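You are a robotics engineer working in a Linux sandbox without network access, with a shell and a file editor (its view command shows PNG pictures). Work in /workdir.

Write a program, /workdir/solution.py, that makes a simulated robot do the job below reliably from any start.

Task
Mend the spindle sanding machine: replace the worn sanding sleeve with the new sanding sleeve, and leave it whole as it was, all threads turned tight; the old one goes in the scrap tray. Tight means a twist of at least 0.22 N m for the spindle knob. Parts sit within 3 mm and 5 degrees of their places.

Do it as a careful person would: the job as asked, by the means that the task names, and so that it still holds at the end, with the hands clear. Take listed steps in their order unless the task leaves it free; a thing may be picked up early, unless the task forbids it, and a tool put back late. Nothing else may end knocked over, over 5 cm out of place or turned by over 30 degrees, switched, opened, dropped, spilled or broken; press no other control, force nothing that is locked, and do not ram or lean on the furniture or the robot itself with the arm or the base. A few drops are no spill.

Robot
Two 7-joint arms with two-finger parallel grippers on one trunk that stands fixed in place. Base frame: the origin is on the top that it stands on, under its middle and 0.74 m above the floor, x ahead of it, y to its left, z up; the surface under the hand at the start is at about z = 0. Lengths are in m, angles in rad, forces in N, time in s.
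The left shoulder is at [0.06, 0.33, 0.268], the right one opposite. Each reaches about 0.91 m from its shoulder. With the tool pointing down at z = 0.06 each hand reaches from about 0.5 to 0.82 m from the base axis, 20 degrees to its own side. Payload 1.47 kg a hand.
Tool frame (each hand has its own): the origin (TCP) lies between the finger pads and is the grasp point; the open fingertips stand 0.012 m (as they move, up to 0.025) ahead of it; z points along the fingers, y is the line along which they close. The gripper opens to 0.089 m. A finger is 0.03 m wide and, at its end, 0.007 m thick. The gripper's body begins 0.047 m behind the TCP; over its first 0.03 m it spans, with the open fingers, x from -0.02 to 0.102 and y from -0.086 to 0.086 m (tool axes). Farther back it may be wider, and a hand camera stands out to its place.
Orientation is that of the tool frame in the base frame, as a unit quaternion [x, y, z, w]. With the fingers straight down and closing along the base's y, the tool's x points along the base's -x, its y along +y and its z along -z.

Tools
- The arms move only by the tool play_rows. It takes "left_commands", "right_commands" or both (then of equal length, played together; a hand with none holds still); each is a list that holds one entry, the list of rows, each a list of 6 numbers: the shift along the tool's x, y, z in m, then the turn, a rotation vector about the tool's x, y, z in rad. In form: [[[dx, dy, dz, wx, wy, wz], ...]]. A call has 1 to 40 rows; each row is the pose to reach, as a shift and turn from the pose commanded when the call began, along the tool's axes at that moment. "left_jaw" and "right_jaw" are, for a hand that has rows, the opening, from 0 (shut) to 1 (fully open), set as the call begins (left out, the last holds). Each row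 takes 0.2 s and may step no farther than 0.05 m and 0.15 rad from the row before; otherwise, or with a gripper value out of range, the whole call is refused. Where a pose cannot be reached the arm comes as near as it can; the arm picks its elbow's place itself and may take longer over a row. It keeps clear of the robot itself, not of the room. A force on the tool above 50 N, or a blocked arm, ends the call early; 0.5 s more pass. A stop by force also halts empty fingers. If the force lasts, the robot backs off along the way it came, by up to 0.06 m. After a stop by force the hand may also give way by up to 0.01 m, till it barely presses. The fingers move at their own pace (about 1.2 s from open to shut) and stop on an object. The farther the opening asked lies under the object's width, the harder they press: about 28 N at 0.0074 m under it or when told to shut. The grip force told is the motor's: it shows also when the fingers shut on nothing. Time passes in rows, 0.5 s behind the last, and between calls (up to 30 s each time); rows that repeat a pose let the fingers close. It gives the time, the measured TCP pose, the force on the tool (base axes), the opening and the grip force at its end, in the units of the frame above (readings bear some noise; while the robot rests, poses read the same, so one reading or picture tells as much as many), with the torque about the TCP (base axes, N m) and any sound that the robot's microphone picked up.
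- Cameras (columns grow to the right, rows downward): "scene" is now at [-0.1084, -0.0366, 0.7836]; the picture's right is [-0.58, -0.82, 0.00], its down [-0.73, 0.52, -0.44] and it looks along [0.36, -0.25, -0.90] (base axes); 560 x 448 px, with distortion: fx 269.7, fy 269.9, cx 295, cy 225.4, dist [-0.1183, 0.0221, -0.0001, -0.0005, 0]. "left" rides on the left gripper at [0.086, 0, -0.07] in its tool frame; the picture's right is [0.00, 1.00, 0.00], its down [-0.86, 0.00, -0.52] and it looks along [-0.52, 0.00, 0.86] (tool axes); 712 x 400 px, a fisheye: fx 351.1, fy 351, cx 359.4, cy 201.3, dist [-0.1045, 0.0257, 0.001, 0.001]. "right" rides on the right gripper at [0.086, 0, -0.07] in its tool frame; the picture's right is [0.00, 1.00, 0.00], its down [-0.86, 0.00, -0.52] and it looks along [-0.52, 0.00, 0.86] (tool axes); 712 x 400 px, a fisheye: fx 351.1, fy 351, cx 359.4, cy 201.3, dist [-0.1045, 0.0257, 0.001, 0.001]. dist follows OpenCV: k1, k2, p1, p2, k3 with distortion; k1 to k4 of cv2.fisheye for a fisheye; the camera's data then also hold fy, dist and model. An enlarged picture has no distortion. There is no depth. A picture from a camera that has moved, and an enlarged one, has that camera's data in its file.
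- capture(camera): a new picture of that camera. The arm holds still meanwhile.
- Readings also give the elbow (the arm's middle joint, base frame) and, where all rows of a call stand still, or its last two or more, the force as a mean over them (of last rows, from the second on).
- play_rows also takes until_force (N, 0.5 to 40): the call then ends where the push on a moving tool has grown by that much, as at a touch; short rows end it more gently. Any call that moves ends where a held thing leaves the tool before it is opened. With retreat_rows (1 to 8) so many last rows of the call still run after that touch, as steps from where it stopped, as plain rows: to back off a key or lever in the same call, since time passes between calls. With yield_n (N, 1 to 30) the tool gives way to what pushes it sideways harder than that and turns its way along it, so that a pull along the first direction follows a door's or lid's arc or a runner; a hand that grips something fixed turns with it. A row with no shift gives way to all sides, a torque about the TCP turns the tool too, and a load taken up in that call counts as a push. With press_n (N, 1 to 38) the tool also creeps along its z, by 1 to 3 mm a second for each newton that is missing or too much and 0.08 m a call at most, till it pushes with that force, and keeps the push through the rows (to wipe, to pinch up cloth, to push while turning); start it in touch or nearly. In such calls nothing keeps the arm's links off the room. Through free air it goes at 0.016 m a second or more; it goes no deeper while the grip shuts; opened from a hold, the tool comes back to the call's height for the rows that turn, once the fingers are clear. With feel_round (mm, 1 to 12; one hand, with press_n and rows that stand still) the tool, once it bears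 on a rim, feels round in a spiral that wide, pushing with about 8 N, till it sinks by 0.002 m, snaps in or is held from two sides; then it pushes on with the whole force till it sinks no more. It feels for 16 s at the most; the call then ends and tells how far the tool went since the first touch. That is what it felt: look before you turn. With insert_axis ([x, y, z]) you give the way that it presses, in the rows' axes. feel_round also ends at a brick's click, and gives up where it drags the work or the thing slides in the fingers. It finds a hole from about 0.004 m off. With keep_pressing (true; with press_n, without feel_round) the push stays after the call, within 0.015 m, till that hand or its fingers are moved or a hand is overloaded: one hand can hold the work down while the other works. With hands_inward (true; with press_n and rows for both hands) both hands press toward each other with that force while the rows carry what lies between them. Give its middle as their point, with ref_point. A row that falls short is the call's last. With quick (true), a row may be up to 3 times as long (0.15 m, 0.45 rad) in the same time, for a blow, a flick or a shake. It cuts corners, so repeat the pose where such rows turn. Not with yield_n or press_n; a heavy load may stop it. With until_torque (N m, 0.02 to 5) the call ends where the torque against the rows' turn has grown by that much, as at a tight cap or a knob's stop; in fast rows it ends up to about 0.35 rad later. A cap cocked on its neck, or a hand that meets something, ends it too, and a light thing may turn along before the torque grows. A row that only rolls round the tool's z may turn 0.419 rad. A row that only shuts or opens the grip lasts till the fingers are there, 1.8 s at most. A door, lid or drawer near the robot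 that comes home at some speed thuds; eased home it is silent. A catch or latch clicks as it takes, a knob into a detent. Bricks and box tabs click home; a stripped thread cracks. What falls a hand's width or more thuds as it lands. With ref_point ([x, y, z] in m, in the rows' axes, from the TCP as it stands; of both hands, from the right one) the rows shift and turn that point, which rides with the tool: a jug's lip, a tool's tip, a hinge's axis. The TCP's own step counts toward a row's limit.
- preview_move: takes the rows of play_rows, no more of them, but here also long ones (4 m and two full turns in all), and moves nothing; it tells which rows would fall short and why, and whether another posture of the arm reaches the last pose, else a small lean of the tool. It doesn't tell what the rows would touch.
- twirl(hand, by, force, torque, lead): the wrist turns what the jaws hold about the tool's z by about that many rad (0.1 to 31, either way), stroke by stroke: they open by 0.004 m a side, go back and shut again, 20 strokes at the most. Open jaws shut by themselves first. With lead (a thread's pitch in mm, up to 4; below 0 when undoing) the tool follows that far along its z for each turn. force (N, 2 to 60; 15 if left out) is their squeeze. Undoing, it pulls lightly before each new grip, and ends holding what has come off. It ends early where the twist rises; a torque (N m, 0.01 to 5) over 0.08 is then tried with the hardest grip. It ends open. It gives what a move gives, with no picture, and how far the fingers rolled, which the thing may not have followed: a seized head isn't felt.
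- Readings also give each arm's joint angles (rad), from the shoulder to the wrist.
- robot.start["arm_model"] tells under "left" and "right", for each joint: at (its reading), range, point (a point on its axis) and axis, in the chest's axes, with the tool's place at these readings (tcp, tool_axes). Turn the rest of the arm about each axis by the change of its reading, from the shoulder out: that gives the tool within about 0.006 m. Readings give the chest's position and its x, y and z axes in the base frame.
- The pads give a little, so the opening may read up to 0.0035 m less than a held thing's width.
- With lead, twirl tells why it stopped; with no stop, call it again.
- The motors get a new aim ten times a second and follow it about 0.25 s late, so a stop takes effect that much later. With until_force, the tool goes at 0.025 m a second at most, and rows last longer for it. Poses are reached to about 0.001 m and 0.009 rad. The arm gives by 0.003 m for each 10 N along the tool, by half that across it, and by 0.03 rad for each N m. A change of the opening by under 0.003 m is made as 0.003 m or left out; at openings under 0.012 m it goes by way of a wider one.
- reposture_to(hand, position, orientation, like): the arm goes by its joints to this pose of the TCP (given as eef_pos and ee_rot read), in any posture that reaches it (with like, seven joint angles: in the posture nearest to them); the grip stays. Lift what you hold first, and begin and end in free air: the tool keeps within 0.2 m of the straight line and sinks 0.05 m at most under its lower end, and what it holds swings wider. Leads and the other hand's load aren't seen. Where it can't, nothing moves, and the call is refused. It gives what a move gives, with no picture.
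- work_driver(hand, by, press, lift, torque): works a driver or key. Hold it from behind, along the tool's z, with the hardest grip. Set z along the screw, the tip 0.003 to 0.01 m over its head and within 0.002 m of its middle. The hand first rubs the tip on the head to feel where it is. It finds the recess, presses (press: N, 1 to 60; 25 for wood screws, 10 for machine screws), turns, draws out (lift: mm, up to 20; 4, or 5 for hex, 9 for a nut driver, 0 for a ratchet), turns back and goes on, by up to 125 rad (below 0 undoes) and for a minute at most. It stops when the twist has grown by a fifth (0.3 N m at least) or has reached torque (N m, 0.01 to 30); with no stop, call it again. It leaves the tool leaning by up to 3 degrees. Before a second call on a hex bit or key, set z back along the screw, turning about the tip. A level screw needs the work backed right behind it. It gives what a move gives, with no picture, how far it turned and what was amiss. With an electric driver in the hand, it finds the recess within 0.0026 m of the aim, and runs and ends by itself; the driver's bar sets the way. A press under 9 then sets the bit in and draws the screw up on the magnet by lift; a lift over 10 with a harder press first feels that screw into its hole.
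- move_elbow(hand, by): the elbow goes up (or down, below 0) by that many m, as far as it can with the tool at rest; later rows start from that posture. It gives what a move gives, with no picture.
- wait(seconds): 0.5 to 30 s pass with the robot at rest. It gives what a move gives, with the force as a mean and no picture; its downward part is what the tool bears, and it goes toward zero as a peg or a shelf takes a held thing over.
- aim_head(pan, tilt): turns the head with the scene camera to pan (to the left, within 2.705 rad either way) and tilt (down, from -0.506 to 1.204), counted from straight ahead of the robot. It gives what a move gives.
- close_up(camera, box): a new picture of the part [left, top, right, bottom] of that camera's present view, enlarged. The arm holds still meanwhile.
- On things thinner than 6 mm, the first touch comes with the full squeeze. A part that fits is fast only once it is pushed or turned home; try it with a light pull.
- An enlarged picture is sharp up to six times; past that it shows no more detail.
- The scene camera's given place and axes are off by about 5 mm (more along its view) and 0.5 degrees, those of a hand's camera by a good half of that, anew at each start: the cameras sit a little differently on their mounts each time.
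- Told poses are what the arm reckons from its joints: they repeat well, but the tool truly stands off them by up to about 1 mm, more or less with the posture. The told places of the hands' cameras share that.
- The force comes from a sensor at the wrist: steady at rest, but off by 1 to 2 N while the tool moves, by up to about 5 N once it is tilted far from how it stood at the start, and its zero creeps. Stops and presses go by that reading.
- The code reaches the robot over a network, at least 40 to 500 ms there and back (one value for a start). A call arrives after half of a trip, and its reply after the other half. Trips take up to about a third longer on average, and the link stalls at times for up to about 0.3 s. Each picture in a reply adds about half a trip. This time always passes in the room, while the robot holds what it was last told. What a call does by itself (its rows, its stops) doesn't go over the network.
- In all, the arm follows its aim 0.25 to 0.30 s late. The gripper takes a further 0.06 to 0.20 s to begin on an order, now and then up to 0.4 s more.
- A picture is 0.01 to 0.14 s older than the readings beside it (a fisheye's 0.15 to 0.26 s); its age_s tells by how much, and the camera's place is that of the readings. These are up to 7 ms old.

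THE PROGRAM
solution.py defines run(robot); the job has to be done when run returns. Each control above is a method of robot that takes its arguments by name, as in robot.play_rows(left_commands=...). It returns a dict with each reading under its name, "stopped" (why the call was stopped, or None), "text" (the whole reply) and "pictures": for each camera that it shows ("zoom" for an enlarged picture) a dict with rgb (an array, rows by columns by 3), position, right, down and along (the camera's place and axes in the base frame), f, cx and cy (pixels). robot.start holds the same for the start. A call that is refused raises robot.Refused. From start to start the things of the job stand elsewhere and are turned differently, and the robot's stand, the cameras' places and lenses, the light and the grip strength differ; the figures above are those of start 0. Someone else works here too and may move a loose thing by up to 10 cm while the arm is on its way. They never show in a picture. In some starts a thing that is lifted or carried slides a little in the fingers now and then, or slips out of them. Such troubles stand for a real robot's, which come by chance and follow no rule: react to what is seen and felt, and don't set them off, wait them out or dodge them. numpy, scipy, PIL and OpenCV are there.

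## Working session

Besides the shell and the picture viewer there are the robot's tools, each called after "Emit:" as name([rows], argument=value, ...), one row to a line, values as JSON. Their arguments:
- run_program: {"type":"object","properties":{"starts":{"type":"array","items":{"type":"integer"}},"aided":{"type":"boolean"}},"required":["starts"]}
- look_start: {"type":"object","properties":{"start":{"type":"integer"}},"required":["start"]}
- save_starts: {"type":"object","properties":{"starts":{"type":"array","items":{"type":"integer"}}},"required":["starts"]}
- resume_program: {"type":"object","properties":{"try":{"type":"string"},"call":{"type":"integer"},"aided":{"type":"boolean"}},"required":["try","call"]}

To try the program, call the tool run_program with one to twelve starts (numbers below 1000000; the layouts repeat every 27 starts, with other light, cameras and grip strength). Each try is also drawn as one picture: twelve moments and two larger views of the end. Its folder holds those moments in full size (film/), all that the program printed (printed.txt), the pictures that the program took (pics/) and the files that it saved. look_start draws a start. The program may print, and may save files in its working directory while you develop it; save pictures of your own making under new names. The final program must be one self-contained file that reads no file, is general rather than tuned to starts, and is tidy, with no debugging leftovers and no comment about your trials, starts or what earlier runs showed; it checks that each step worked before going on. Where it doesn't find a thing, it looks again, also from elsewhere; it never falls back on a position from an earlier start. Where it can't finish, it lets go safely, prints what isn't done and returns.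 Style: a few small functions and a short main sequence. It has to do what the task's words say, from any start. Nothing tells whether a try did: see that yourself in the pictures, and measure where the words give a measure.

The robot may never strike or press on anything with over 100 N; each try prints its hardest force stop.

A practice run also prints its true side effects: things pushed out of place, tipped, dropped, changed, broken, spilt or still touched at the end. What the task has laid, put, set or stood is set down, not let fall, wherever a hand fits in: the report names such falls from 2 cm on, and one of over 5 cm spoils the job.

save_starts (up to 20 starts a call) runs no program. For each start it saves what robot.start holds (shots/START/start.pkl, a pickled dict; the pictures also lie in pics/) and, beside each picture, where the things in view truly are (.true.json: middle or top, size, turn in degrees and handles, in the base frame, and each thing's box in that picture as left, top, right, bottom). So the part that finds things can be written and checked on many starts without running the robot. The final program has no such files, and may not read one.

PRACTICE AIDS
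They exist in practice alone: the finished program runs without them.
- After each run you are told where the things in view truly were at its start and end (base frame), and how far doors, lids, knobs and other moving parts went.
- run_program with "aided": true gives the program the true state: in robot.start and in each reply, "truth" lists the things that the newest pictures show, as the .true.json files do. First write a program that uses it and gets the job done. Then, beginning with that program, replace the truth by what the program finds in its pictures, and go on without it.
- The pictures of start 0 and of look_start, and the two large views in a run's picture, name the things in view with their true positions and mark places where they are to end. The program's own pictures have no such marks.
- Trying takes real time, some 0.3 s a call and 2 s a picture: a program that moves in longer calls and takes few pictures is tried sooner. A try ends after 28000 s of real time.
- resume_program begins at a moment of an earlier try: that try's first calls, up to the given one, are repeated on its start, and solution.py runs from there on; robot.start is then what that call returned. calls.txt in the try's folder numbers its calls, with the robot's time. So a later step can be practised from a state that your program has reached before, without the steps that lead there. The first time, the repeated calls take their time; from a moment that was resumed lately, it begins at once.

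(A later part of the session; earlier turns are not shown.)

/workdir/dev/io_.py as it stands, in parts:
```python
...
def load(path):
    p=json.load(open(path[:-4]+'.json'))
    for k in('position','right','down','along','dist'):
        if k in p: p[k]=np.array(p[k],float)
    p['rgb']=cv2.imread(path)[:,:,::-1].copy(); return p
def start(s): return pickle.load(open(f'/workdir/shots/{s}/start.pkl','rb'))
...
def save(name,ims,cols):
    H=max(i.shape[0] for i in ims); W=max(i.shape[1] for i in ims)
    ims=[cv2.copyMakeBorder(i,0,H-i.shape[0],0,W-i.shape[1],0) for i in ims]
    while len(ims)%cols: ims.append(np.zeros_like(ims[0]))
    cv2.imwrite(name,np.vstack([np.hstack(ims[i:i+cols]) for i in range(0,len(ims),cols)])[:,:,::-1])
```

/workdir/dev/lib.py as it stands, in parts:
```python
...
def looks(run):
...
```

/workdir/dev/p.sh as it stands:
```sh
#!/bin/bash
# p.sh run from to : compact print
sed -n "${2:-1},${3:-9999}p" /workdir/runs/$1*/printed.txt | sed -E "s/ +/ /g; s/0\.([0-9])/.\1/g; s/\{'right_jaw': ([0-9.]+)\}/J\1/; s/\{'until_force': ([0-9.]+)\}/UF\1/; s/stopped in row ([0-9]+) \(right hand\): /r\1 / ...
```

```bash
cd /workdir; ls runs | tail -20; ls runs/024_start1 runs/024_start1/pics | head -40; cat dev/t15.py dev/t18.py dev/t19.py dev/io_.py; cat old/src1/c_vision.py | sed -n '/^def search/,$p'
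```

```text
025_start1
026_start1
027_start1
028_start1
029_start1
030_start1
031_start40
031_start41
031_start42
031_start43
031_start44
031_start45
031_start46
031_start47
031_start48
031_start49
032_start1
033_start2
034_start4
035_start5
runs/024_start1:
calls.txt
film
film.png
looks.json
pics
printed.txt
solution.py

runs/024_start1/pics:
000_left.json
000_left.png
000_right.json
000_right.png
000_scene.json
000_scene.png
005_right.json
005_right.png
007_right.json
007_right.png
010_right.json
010_right.png
012_right.json
012_right.png
015_right.json
015_right.png
019_right.json
019_right.png
021_right.json
021_right.png
115_right.json
115_right.png
119_right.json
119_right.png
126_right.json
126_right.png
129_right.json
129_right.png
131_right.json
131_right.png
exec(open('dev/lib.py').read())
def T(l,k): return np.array([t for t in l['truth'] if k in t['name']][0]['centre'])
for run in ('024_start1','024_start2','024_start4','024_start5'):
    L=looks(run); out={}
    for n,l in L.items():
        v=view_of(l)
        if l['held']:
            part=PARTS[l['held']]; s,p=in_hand(v,part,l['width']); inv=v.tool.turn.inv(); d=inv.apply(p.at-T(l,l['held'].split()[0]))*1e3
            out.setdefault(l['held'],[]).append(f"{s:.1f}:{d[0]:.1f},{d[2]:.1f},{np.degrees(inv.apply(p.turn.apply(UP))[0]):.0f}")
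        elif n>16 and any('knob' in t['name'] for t in l['truth']) and gap(T(l,'knob'),v.tool.at)<0.02:
            k=T(l,'knob'); s,p=measure(v,KNOB,above(k,0.166 if k[2]>.1 else .013)); d=(p.at-k)*1e3
            out.setdefault('free',[]).append(f"{s:.1f}:{d[0]:.1f},{d[1]:.1f}")
    for k,o in out.items(): print(run[-1],k,' '.join(o))
exec(open('dev/lib.py').read())
def T(l,k): return ([t for t in l['truth'] if k in t['name']] or [None])[0]
rows=[[],[],[]]
for run in ('032','033','034','035'):
    L=list(looks(run).values())
    for a,b in zip(L,L[1:]):
        t=T(a,'knob')
        if a['held'] or abs(a['at'][2]-.27)>.004 or abs(b['at'][2]-.27)>.004 or not t or gap(np.array(t['centre']),np.array(a['at']))>.005: continue
        V=[view_of(a),view_of(b)]; s,p=examine(V,KNOB,np.array(a['at']))
        for v in V:
            u=v.project(np.array(t['centre'])); crop=lambda im,k: cv2.getRectSubPix(im,(80*k,80*k),tuple(((u+.5)*k-.5).tolist()))
            rows[1].append(cv2.resize(crop(np.dstack([v.colours['black'],v.colours['green'],v.colours['black']*0]).astype(np.uint8)*200,1),None,fx=2,fy=2))
            v.picture['rgb']=(255*(v.picture['rgb']/255)**0.6).astype(np.uint8)
            rows[0].append(crop(draw(v,[],2),2)); rows[2].append(crop(draw(v,[(KNOB,p)],2),2))
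save('dev/v.png',sum(rows,[]),8)
exec(open('dev/lib.py').read())
def T(l,k): return ([t for t in l['truth'] if k in t['name']] or [None])[0]
ax=[np.full((360,510,3),255,np.uint8) for _ in 'ab']; rng=np.random.default_rng(0)
def put(c,col):
    for p in c.reshape(-1,3):
        for a,y in zip(ax,(p[1]-(p[0]+p[2])/2,p[0]-p[2])): cv2.circle(a,(int(p.max()*3),int(210-6*y)),1,dict(g=(0,170,0),k=(0,0,0),b=(60,90,255))[col],-1)
for run in ('032','033','034','035','024_start1','024_start2','024_start4','024_start5'):
    for l in looks(run).values():
        t=T(l,'knob')
        if not t or l['held'] or gap(np.array(t['centre']),np.array(l['at']))>.12: continue
        v=view_of(l); c=np.array(t['centre'])
        if c[2]<.05:
            put(v.rgb_at(v.project(c+CIRCLE[::2]*rng.uniform(.028,.05,(30,1))-[0,0,.013])),'g')
        put(v.rgb_at(v.project(c+CIRCLE[::2]*rng.uniform(.004,.012,(30,1)))),'k')
        m=T(l,'machine')
        if m and gap(np.array(m['centre']),v.tool.at)<.02: put(v.rgb_at(v.project(above(m['centre'],.068)+CIRCLE[::6]*.08)),'b')
for a in ax:
    for y in range(-20,35,10): cv2.line(a,(0,210-6*y),(510,210-6*y),(255,150,150),1); cv2.putText(a,str(y),(0,210-6*y),0,.4,(200,0,0))
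    for x in range(0,170,50): cv2.line(a,(3*x,0),(3*x,360),(255,150,150),1)
save('dev/v.png',ax,2)
import json, cv2, numpy as np, pickle
def load(path):
    p=json.load(open(path[:-4]+'.json'))
    for k in('position','right','down','along','dist'):
        if k in p: p[k]=np.array(p[k],float)
    p['rgb']=cv2.imread(path)[:,:,::-1].copy(); return p
def start(s): return pickle.load(open(f'/workdir/shots/{s}/start.pkl','rb'))
def truth(s):
    T={}
    for c in ['scene','left','right']:
        for t in json.load(open(f'/workdir/shots/{s}/pics/000_{c}.true.json'))['things']: T[t['name']]=t
    return T
def project(pic,P):
    d=np.asarray(P,float)-pic['position']; x,y,z=d@pic['right'],d@pic['down'],d@pic['along']
    k=pic.get('dist')
    if pic.get('model')=='fisheye':
        r=np.hypot(x,y)+1e-12; th=np.arctan2(r,z); t=th*(1+k[0]*th**2+k[1]*th**4+k[2]*th**6+k[3]*th**8); u,v=x/r*t,y/r*t
    else:
        u,v=x/z,y/z
        if k is not None:
            r2=u*u+v*v; f=1+k[0]*r2+k[1]*r2*r2; u,v=u*f,v*f
    return np.stack([pic['cx']+pic['f']*u,pic['cy']+pic.get('fy',pic['f'])*v],-1)
def ortho(pic,c,half,res):
    g=np.arange(-half,half+res/2,res); X,Y=np.meshgrid(g,g)
    P=np.stack([c[0]+X,c[1]-Y,np.full_like(X,c[2])],-1); uv=project(pic,P).astype(np.float32)
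    return cv2.remap(pic['rgb'],uv[...,0],uv[...,1],cv2.INTER_LINEAR)
def save(name,ims,cols):
    H=max(i.shape[0] for i in ims); W=max(i.shape[1] for i in ims)
    ims=[cv2.copyMakeBorder(i,0,H-i.shape[0],0,W-i.shape[1],0) for i in ims]
    while len(ims)%cols: ims.append(np.zeros_like(ims[0]))
    cv2.imwrite(name,np.vstack([np.hstack(ims[i:i+cols]) for i in range(0,len(ims),cols)])[:,:,::-1])
def search(view, part):
    """The score and rough pose of a thing anywhere in the picture."""
    places = BENCH + (TABLE_Z if part is DISC else part.height / 2) * UP
    places = places[np.mean(view.has(part.colour, places[:, None] + part.skin[::2]), 1) > 0.3]
    if part is not DISC:
        around = places[:, None] * [1, 1, 0] + CIRCLE[::4] * (part.width / 2 + 0.02)
        places = places[np.mean(view.has("green", around) | view.has("yellow", around), 1) > 0.3]
    return best_of(view, part, places, spins(part), 0.003) if len(places) else (0.0, None)
```

View /workdir/start0/pics/000_scene.png

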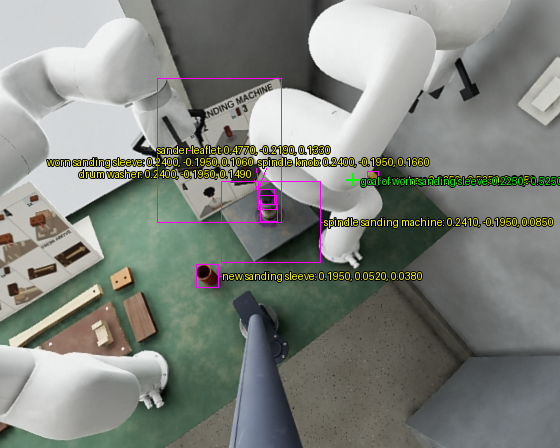

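```bash
cd /workdir; cat > dev/t20.py <<'EOF'
exec(open('dev/lib.py').read())
ims=[]
for run in ('032','034'):
    L=list(looks(run).values())
    ims+=[load(l['file'])['rgb'] for l in L[-3:]]
save('dev/v.png',[ims[i] for i in (0,3,1,4,2,5)],2)
EOF
python3 dev/t20.py; W=170 dev/p.sh 024_start1 1 75
```

```text
 #1 play0 t=3.2 p=[ .5496 -.3302 .3571] yaw=3.142 z=[0. 0.] F=[.0, .0, .0] T=.0 w=.0888 
 #2 play3 J1.0 t=4.8 p=[ .5495 -.3301 .3999] yaw=3.142 z=[.002 0. ] F=[.0, .1, -.1] T=.0 w=.0888 
 #3 repo0 {'hand': 'right'} t=9.0 p=[ .3312 -.2613 .3804] yaw=.247 z=[.006 .001] F=[.4, -.1, .1] T=.0 w=.0888 
 #4 capture new [.198, .099, .038]/0 drum[.24, -.195, .149]/0 spin[.24, -.195, .166]/0 worn[.24, -.195, .106]/0
 * search new sleeve .67 [.195 .095 .0375] rv=[0. 0. 0.] (.1s)
 * search tray .78 [ .225 -.525 .015] rv=[0. 0. 0.] (.2s)
 * search machine .59 [ .24 -.2 .068] rv=[0. 0. 0.] (.0s)
== calibrate t=9.0
 #5 play5 t=12.4 p=[ .239 -.1999 .2999] yaw=.626 z=[-.008 -.001] F=[.1, .1, .1] T=.0 w=.0888 
 #6 capture new [.198, .099, .038]/0 drum[.24, -.195, .149]/0 spin[.24, -.195, .166]/0 worn[.24, -.195, .106]/0
 * search machine .55 [ .235 -.2 .068] rv=[0. 0. 0.] (.1s)
 * measure machine .63 [ .236 -.1977 .068 ] rv=[0. 0. 0.] (.0s)
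 #7 play13 t=16.7 p=[ .2358 -.1975 .2048] yaw=-.925 z=[-.009 -0. ] F=[.1, .2, -.1] T=-.01 w=.0888 
 #8 capture new [.198, .099, .038]/0 drum[.24, -.195, .149]/0 spin[.24, -.195, .166]/0 worn[.24, -.195, .106]/0
 #9 play14 t=21.2 p=[ .2354 -.1976 .2053] yaw=.643 z=[-.004 -.001] F=[.2, .2, .1] T=.01 w=.0888 
 #10 capture new [.198, .099, .038]/0 drum[.24, -.195, .149]/0 spin[.24, -.195, .166]/0 worn[.24, -.195, .106]/0
 #11 play14 t=25.7 p=[ .2355 -.198 .2046] yaw=2.220 z=[-.004 -0. ] F=[.2, .0, -.1] T=.0 w=.0888 
 #12 capture new [.198, .099, .038]/0 drum[.24, -.195, .149]/0 spin[.24, -.195, .166]/0 worn[.24, -.195, .106]/0
 * measure knob .81 [ .2373 -.1974 .166 ] rv=[0. 0. .1] (.1s)
 * measure machine .61 [ .2361 -.1978 .068 ] rv=[0. 0. 0.] (.0s)
 * measure knob .81 [ .2373 -.1974 .166 ] rv=[0. 0. .1] (.1s)
 * measure machine .53 [ .2368 -.1918 .068 ] rv=[0. 0. 0.] (.0s)
 * measure knob .38 [ .2391 -.1944 .166 ] rv=[ 0. 0. -7.7] (.1s)
 * measure machine .57 [ .2362 -.1978 .068 ] rv=[0. 0. 0.] (.0s)
 * measure knob .47 [ .2391 -.1962 .166 ] rv=[ 0. 0. -7.3] (.1s)
 * measure machine .55 [ .2429 -.1984 .068 ] rv=[0. 0. 0.] (.0s)
 * measure knob .49 [ .2413 -.1967 .166 ] rv=[0. 0. 1.9] (.1s)
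 mount [-.3775 -2.1883 -7.4722 -.8053 .8203]
== unscrew knob t=25.7
 #13 play4 t=28.9 p=[ .2355 -.1976 .3003] yaw=2.220 z=[-.004 -.003] F=[.1, .0, -.2] T=.01 w=.0888 
 #14 play14 t=32.7 p=[ .2359 -.1977 .2999] yaw=.645 z=[-.001 -.003] F=[.1, .0, -.1] T=.0 w=.0888 
 #15 capture new [.198, .099, .038]/0 drum[.24, -.195, .149]/0 spin[.24, -.195, .166]/0 worn[.24, -.195, .106]/0
 * search machine .66 [ .24 -.195 .068] rv=[0. 0. 0.] (.1s)
 * measure machine .64 [ .2402 -.1951 .068 ] rv=[0. 0. 0.] (.0s)
 #16 play4 t=35.4 p=[ .2394 -.195 .2206] yaw=.647 z=[-.001 -.003] F=[.0, -.1, .1] T=.01 w=.0888 
 #17 capture new [.198, .099, .038]/0 drum[.24, -.195, .149]/0 spin[.24, -.195, .166]/0 worn[.24, -.195, .106]/0
 * measure machine .66 [ .2401 -.1952 .068 ] rv=[0. 0. 0.] (.0s)
 * on_spindle knob .75 [ .24 -.1951 .166 ] rv=[ 0. 0. -.5] (.0s)
 #18 play15 J.66 t=4.1 p=[ .2401 -.1947 .2206] yaw=-1.056 z=[ .001 -.003] F=[.2, -.2, -.2] T=.0 w=.0588 
 #19 play9 UF8 t=43.0 p=[ .2401 -.1951 .1829] yaw=-1.054 z=[-.001 -.002] F=[.1, .0, .1] T=.0 w=.0588 
 #20 play1 J.0 t=45.0 p=[ .2403 -.195 .1831] yaw=-1.054 z=[ .003 -.002] F=[4.9, 2.0, .3] T=-.07 w=.0364 
 #21 play8 t=47.6 p=[ .2403 -.195 .1835] yaw=2.092 z=[0. 0.] F=[.4, .5, 1.7] T=-.03 w=.0364 
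 #22 play1 J.56 t=5.1 p=[ .2403 -.1949 .1834] yaw=2.094 z=[-.002 -.003] F=[.2, -.2, .0] T=.01 w=.0496 
 #23 play8 t=52.7 p=[ .2401 -.1948 .1831] yaw=-1.056 z=[.001 .006] F=[.4, .0, .0] T=.0 w=.0496 
 #24 play2 t=54.1 p=[ .24 -.195 .1837] yaw=-1.052 z=[-0. .007] F=[.1, -.1, -.2] T=.0 w=.0496 
 #25 play1 J.0 t=56.5 p=[ .2402 -.1949 .1837] yaw=-1.052 z=[-.001 .005] F=[4.4, 2.5, -.1] T=-.03 w=.0364 
 #26 play8 t=59.1 p=[ .2403 -.195 .1845] yaw=2.099 z=[ .002 -.001] F=[3.0, -3.7, 2.3] T=-.04 w=.0364 
 #27 play1 J.56 t=61.3 p=[ .2403 -.195 .1843] yaw=2.103 z=[ .002 -.001] F=[.2, .1, -.3] T=.0 w=.0496 
 #28 play8 t=64.1 p=[ .2405 -.1948 .1838] yaw=-1.056 z=[ .004 -0. ] F=[.2, .3, .2] T=.0 w=.0496 
 #29 play2 t=65.5 p=[ .24 -.1948 .1843] yaw=-1.043 z=[ .002 -.001] F=[.2, .0, -.3] T=.0 w=.0496 
 #30 play1 J.0 t=67.3 p=[ .2403 -.1953 .1843] yaw=-1.036 z=[.001 .002] F=[.7, .9, -.2] T=.0 w=.0364 
 #31 play8 t=69.9 p=[ .2403 -.195 .1854] yaw=2.103 z=[-.001 .005] F=[.6, 2.2, 2.8] T=-.02 w=.0364 
 #32 play1 J.56 t=71.5 p=[ .2395 -.1956 .1841] yaw=2.104 z=[-.004 -.002] F=[.2, .0, -.2] T=.01 w=.0496 
 #33 play8 t=74.1 p=[ .2392 -.1951 .1844] yaw=-1.040 z=[-.001 -.002] F=[.5, .1, -.1] T=-.01 w=.0496 
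 #34 play2 t=75.6 p=[ .2394 -.1951 .1843] yaw=-1.038 z=[-.001 -.002] F=[.2, .0, -.2] T=.0 w=.0496 
 #35 play1 J.0 t=77.4 p=[ .2399 -.1948 .1854] yaw=-1.038 z=[0. 0.] F=[-.5, -.6, 2.3] T=-.01 w=.0364 
 #36 play8 t=8.0 p=[ .2402 -.195 .1862] yaw=2.108 z=[.001 .002] F=[-.9, -1.1, 3.2] T=-.03 w=.0364 
 #37 play1 J.56 t=81.6 p=[ .2402 -.1953 .1846] yaw=2.106 z=[.001 .002] F=[.2, .0, -.3] T=.0 w=.0496 
 #38 play8 t=84.2 p=[ .2396 -.195 .1852] yaw=-1.043 z=[ .001 -.005] F=[.7, .2, .0] T=.01 w=.0496 
 #39 play2 t=85.7 p=[ .2396 -.1951 .1852] yaw=-1.036 z=[-0. -.004] F=[.4, .0, -.2] T=.0 w=.0496 
 #40 play1 J.0 t=87.5 p=[ .24 -.195 .1857] yaw=-1.036 z=[ .002 -.004] F=[.9, .2, .1] T=.0 w=.0364 
 #41 play8 t=9.1 p=[ .2401 -.1951 .1865] yaw=2.113 z=[.001 .002] F=[-1.4, -.7, 2.7] T=-.03 w=.0364 
 #42 play1 J.56 t=91.7 p=[ .24 -.195 .1853] yaw=2.106 z=[.001 .002] F=[.4, -.1, -.1] T=.01 w=.0496 
 #43 play8 t=94.4 p=[ .2402 -.1951 .186 ] yaw=-1.038 z=[-.002 .001] F=[.4, -.3, -.2] T=.0 w=.0496 
 #44 play2 t=95.8 p=[ .2403 -.1951 .187 ] yaw=-1.034 z=[-.002 .001] F=[.3, -.1, -.2] T=.01 w=.0496 
 #45 play1 J.0 t=98.4 p=[ .2402 -.1951 .1871] yaw=-1.034 z=[-.004 0. ] F=[.2, -.3, .2] T=.03 w=.0364 
 #46 play8 t=101.0 p=[ .24 -.1949 .1879] yaw=2.110 z=[.002 .003] F=[-2.1, -.1, 4.0] T=-.03 w=.0364 
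 #47 play1 J.56 t=103.1 p=[ .24 -.1949 .1878] yaw=2.118 z=[.002 .003] F=[.4, .1, -.3] T=.01 w=.0496 
 #48 play8 t=105.7 p=[ .24 -.1952 .1863] yaw=-1.036 z=[-0. -.004] F=[.5, -.1, -.3] T=.01 w=.0496 
 #49 play2 t=107.1 p=[ .2401 -.1954 .1876] yaw=-1.029 z=[-.002 -.003] F=[.4, .0, -.4] T=.01 w=.0496 
 #50 play1 J.0 t=109.5 p=[ .2404 -.1953 .1877] yaw=-1.029 z=[-.002 -.003] F=[.5, -.1, .0] T=.02 w=.0364 
 #51 play8 t=112.1 p=[ .2401 -.1948 .1883] yaw=2.119 z=[.001 .002] F=[-1.5, -.6, 3.9] T=-.03 w=.0364 
 #52 play1 J.56 t=114.2 p=[ .2401 -.1948 .1883] yaw=2.124 z=[.001 .002] F=[.4, -.1, -.2] T=.01 w=.0496 
 #53 play8 t=117.0 p=[ .2402 -.1955 .1869] yaw=-1.031 z=[-.002 .001] F=[.4, .0, -.3] T=.01 w=.0496 
 #54 play2 t=118.4 p=[ .24 -.1955 .1876] yaw=-1.021 z=[-.001 .003] F=[.5, .0, -.4] T=.01 w=.0496 
```

View /workdir/dev/v.png

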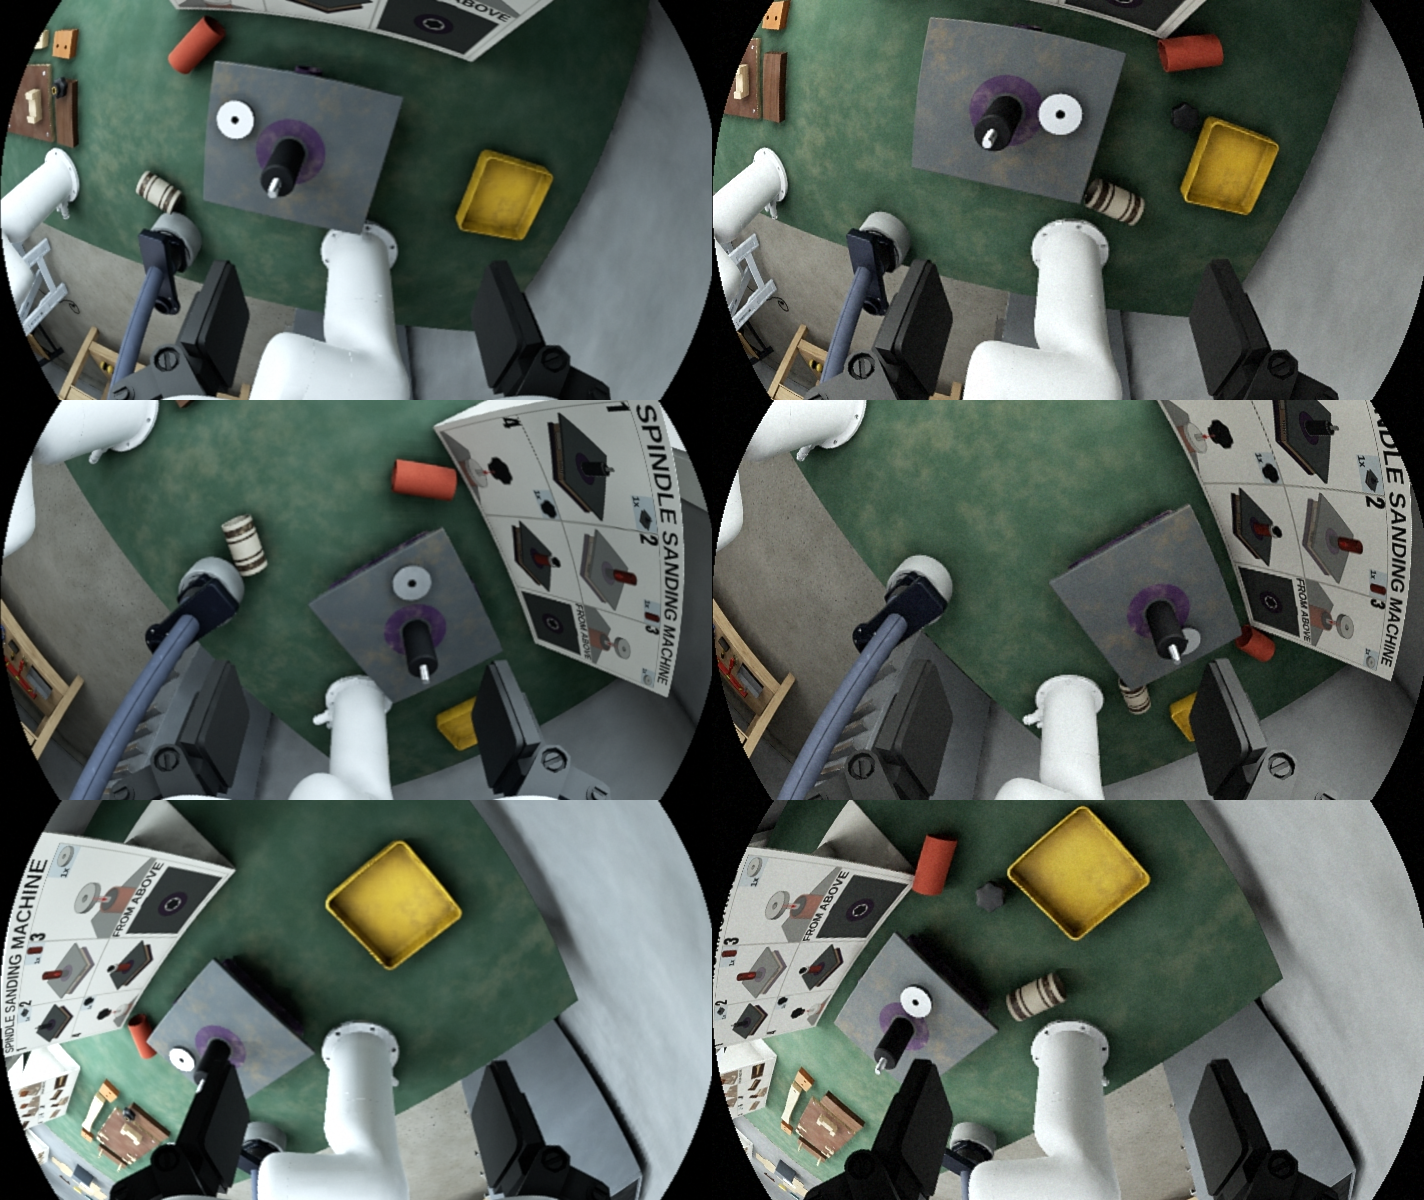

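```bash
cd /workdir; cat > solution.py <<'EOF'
import numpy as np
def run(robot):
    r=robot.wait(seconds=0.5); print(r['right_eef_pos'], r['right_ee_rot'])
    p=robot.capture(camera='right')['pictures']['right']; print({k:v for k,v in p.items() if k!='rgb'})
    for box in ([266,60,446,240],[60,20,260,220]):
        q=robot.close_up(camera='right',box=box); p=q['pictures']['zoom']; print(p['rgb'].shape,{k:v for k,v in p.items() if k!='rgb'})
    for j in robot.start.get('arm_model',{}).get('right',{}).items(): print(j)
EOF
cat runs/034_start4/calls.txt | sed -n '84,112p' | cut -c1-80; python3 - <<'EOF'
import pickle
s=pickle.load(open('/workdir/shots/1/start.pkl','rb')); m=s['arm_model']['right']
print(m if not isinstance(m,dict) else {k:([j['range'] for j in v] if k=='joints' else '') for k,v in m.items()})
EOF
```

```text
84 141.7 s play_rows
85 143.4 s play_rows
86 144.6 s wait
87 145.9 s play_rows
88 149.8 s play_rows
89 149.9 s capture
90 152.7 s play_rows
91 152.9 s capture
92 157.4 s play_rows
93 157.6 s capture
94 160.3 s play_rows
95 160.4 s capture
96 162.6 s play_rows
97 163.7 s play_rows
98 165.7 s play_rows
99 168.4 s wait
100 169.7 s play_rows
101 169.8 s capture
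102 171.2 s play_rows
103 173.5 s play_rows
104 173.7 s capture
105 177.2 s play_rows
106 177.4 s capture
107 178.6 s play_rows
108 180.9 s play_rows
109 181.0 s capture
110 182.4 s play_rows
111 182.6 s capture
112 183.8 s play_rows
{'at': '', 'range': '', 'point': '', 'axis': '', 'slides': '', 'tcp': '', 'tool_axes': ''}
```

Emit:
resume_program(try="034_start4", call=106)

```text
start 4: the program ran to its end; ended at 179 s after 4 calls; force stops 0; side effects: none; picture: runs/036_start4/film.png
truly, at the start (base frame, m): new sanding sleeve middle [0.098, -0.057, 0.038], turned -150.0 degrees; drum washer middle [0.29, -0.195, 0.149], turned -90.0 degrees; spindle knob middle [0.29, -0.195, 0.166], turned -90.0 degrees; worn sanding sleeve middle [0.29, -0.195, 0.106], turned -90.0 degrees; sleeve tray top [0.275, -0.525, 0.004], turned -88.0 degrees; spindle sanding machine middle [0.291, -0.195, 0.085], turned -90.0 degrees; sander leaflet middle [0.521, -0.156, 0.133], turned -92.0 degrees; scrap tray middle [0.275, -0.525, 0.015], turned -88.0 degrees
truly, at the end (base frame, m): new sanding sleeve middle [0.098, -0.057, 0.038], turned -150.0 degrees; drum washer middle [0.29, -0.195, 0.149], turned -90.0 degrees; spindle knob middle [0.203, -0.322, 0.017], turned 53.0 degrees; worn sanding sleeve middle [0.29, -0.195, 0.106], turned -90.0 degrees; sleeve tray top [0.274, -0.531, 0.004], turned -90.0 degrees; scrap tray middle [0.274, -0.531, 0.015], turned -90.0 degrees; spindle sanding machine middle [0.291, -0.195, 0.085], turned -90.0 degrees; sander leaflet middle [0.521, -0.156, 0.133], turned -92.0 degrees
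[0.3268, -0.4194, 0.2702] [0.972, 0.235, 0.001, -0.001]
{'position': array([ 0.4045, -0.3805,  0.3412]), 'right': array([ 0.4555, -0.8903, -0.0015]), 'down': array([-0.7627, -0.391 ,  0.5152]), 'along': array([-0.4592, -0.2335, -0.8571]), 'f': 351.1, 'cx': 359.4, 'cy': 201.3, 'fy': 351.0, 'dist': array([-0.1045,  0.0257,  0.001 ,  0.001 ]), 'model': 'fisheye', 'age_s': 0.177}
(712, 712, 3) {'position': array([ 0.4045, -0.3805,  0.3412]), 'right': array([ 0.4554, -0.8903, -0.0015]), 'down': array([-0.7627, -0.391 ,  0.5152]), 'along': array([-0.4592, -0.2335, -0.8571]), 'f': 1246.0, 'cx': 370.0, 'cy': 564.6, 'age_s': 0.173}
(712, 712, 3) {'position': array([ 0.4045, -0.3805,  0.3412]), 'right': array([ 0.4555, -0.8903, -0.0014]), 'down': array([-0.7627, -0.391 ,  0.5151]), 'along': array([-0.4592, -0.2335, -0.8571]), 'f': 531.4, 'cx': 868.1, 'cy': 597.2, 'age_s': 0.179}
('at', [-1.04912, -0.46391, 0.33737, 1.86872, 0.1508, 1.71304, 2.41938])
('range', [[-3.05433, 3.05433], [-2.02458, 2.05949], [-3.05433, 3.05433], [-0.05236, 3.15905], [-3.05433, 3.05433], [-1.65806, 3.10669], [-3.05433, 3.05433]])
('point', [[0.06, -0.33, 0.0], [0.06, -0.33, 0.0], [-0.0053, -0.2164, 0.2621], [0.0318, -0.2461, 0.2842], [0.2855, -0.4548, 0.4084], [0.2855, -0.4548, 0.4084], [0.3424, -0.505, 0.3113]])
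('axis', [[0.0, 0.0, 1.0], [0.867, 0.4984, 0.0], [-0.2229, 0.3879, 0.8943], [0.6706, 0.7269, -0.1481], [0.7418, -0.6556, 0.141], [0.6621, 0.7494, 0.0007], [-0.0001, 0.001, -1.0]])
('slides', [False, False, False, False, False, False, False])
('tcp', [0.3424, -0.5049, 0.1615])
('tool_axes', [[-1.0, 0.0014, 0.0001], [0.0014, 1.0, 0.001], [-0.0001, 0.001, -1.0]])
```

```bash
cd /workdir; python3 - <<'EOF'
import pickle
s=pickle.load(open('/workdir/shots/1/start.pkl','rb')); m=s['arm_model']['right']
print(m['range'])
EOF
```

```text
[[-3.05433, 3.05433], [-2.02458, 2.05949], [-3.05433, 3.05433], [-0.05236, 3.15905], [-3.05433, 3.05433], [-1.65806, 3.10669], [-3.05433, 3.05433]]
```

```bash
cd /workdir; ls runs/036_start4/pics; python3 - <<'EOF'
import sys,glob; sys.path.insert(0,'dev')
from io_ import *
F=sorted(glob.glob('runs/036_start4/pics/*.png'))[-3:]
save('dev/v.png',[cv2.resize(load(f)['rgb'],None,fx=.7,fy=.7,interpolation=cv2.INTER_AREA) for f in F[:2]],2)
EOF
```

```text
133_right.json
133_right.png
135_right.json
135_right.png
137_zoom.json
137_zoom.png
138_zoom.json
138_zoom.png
```

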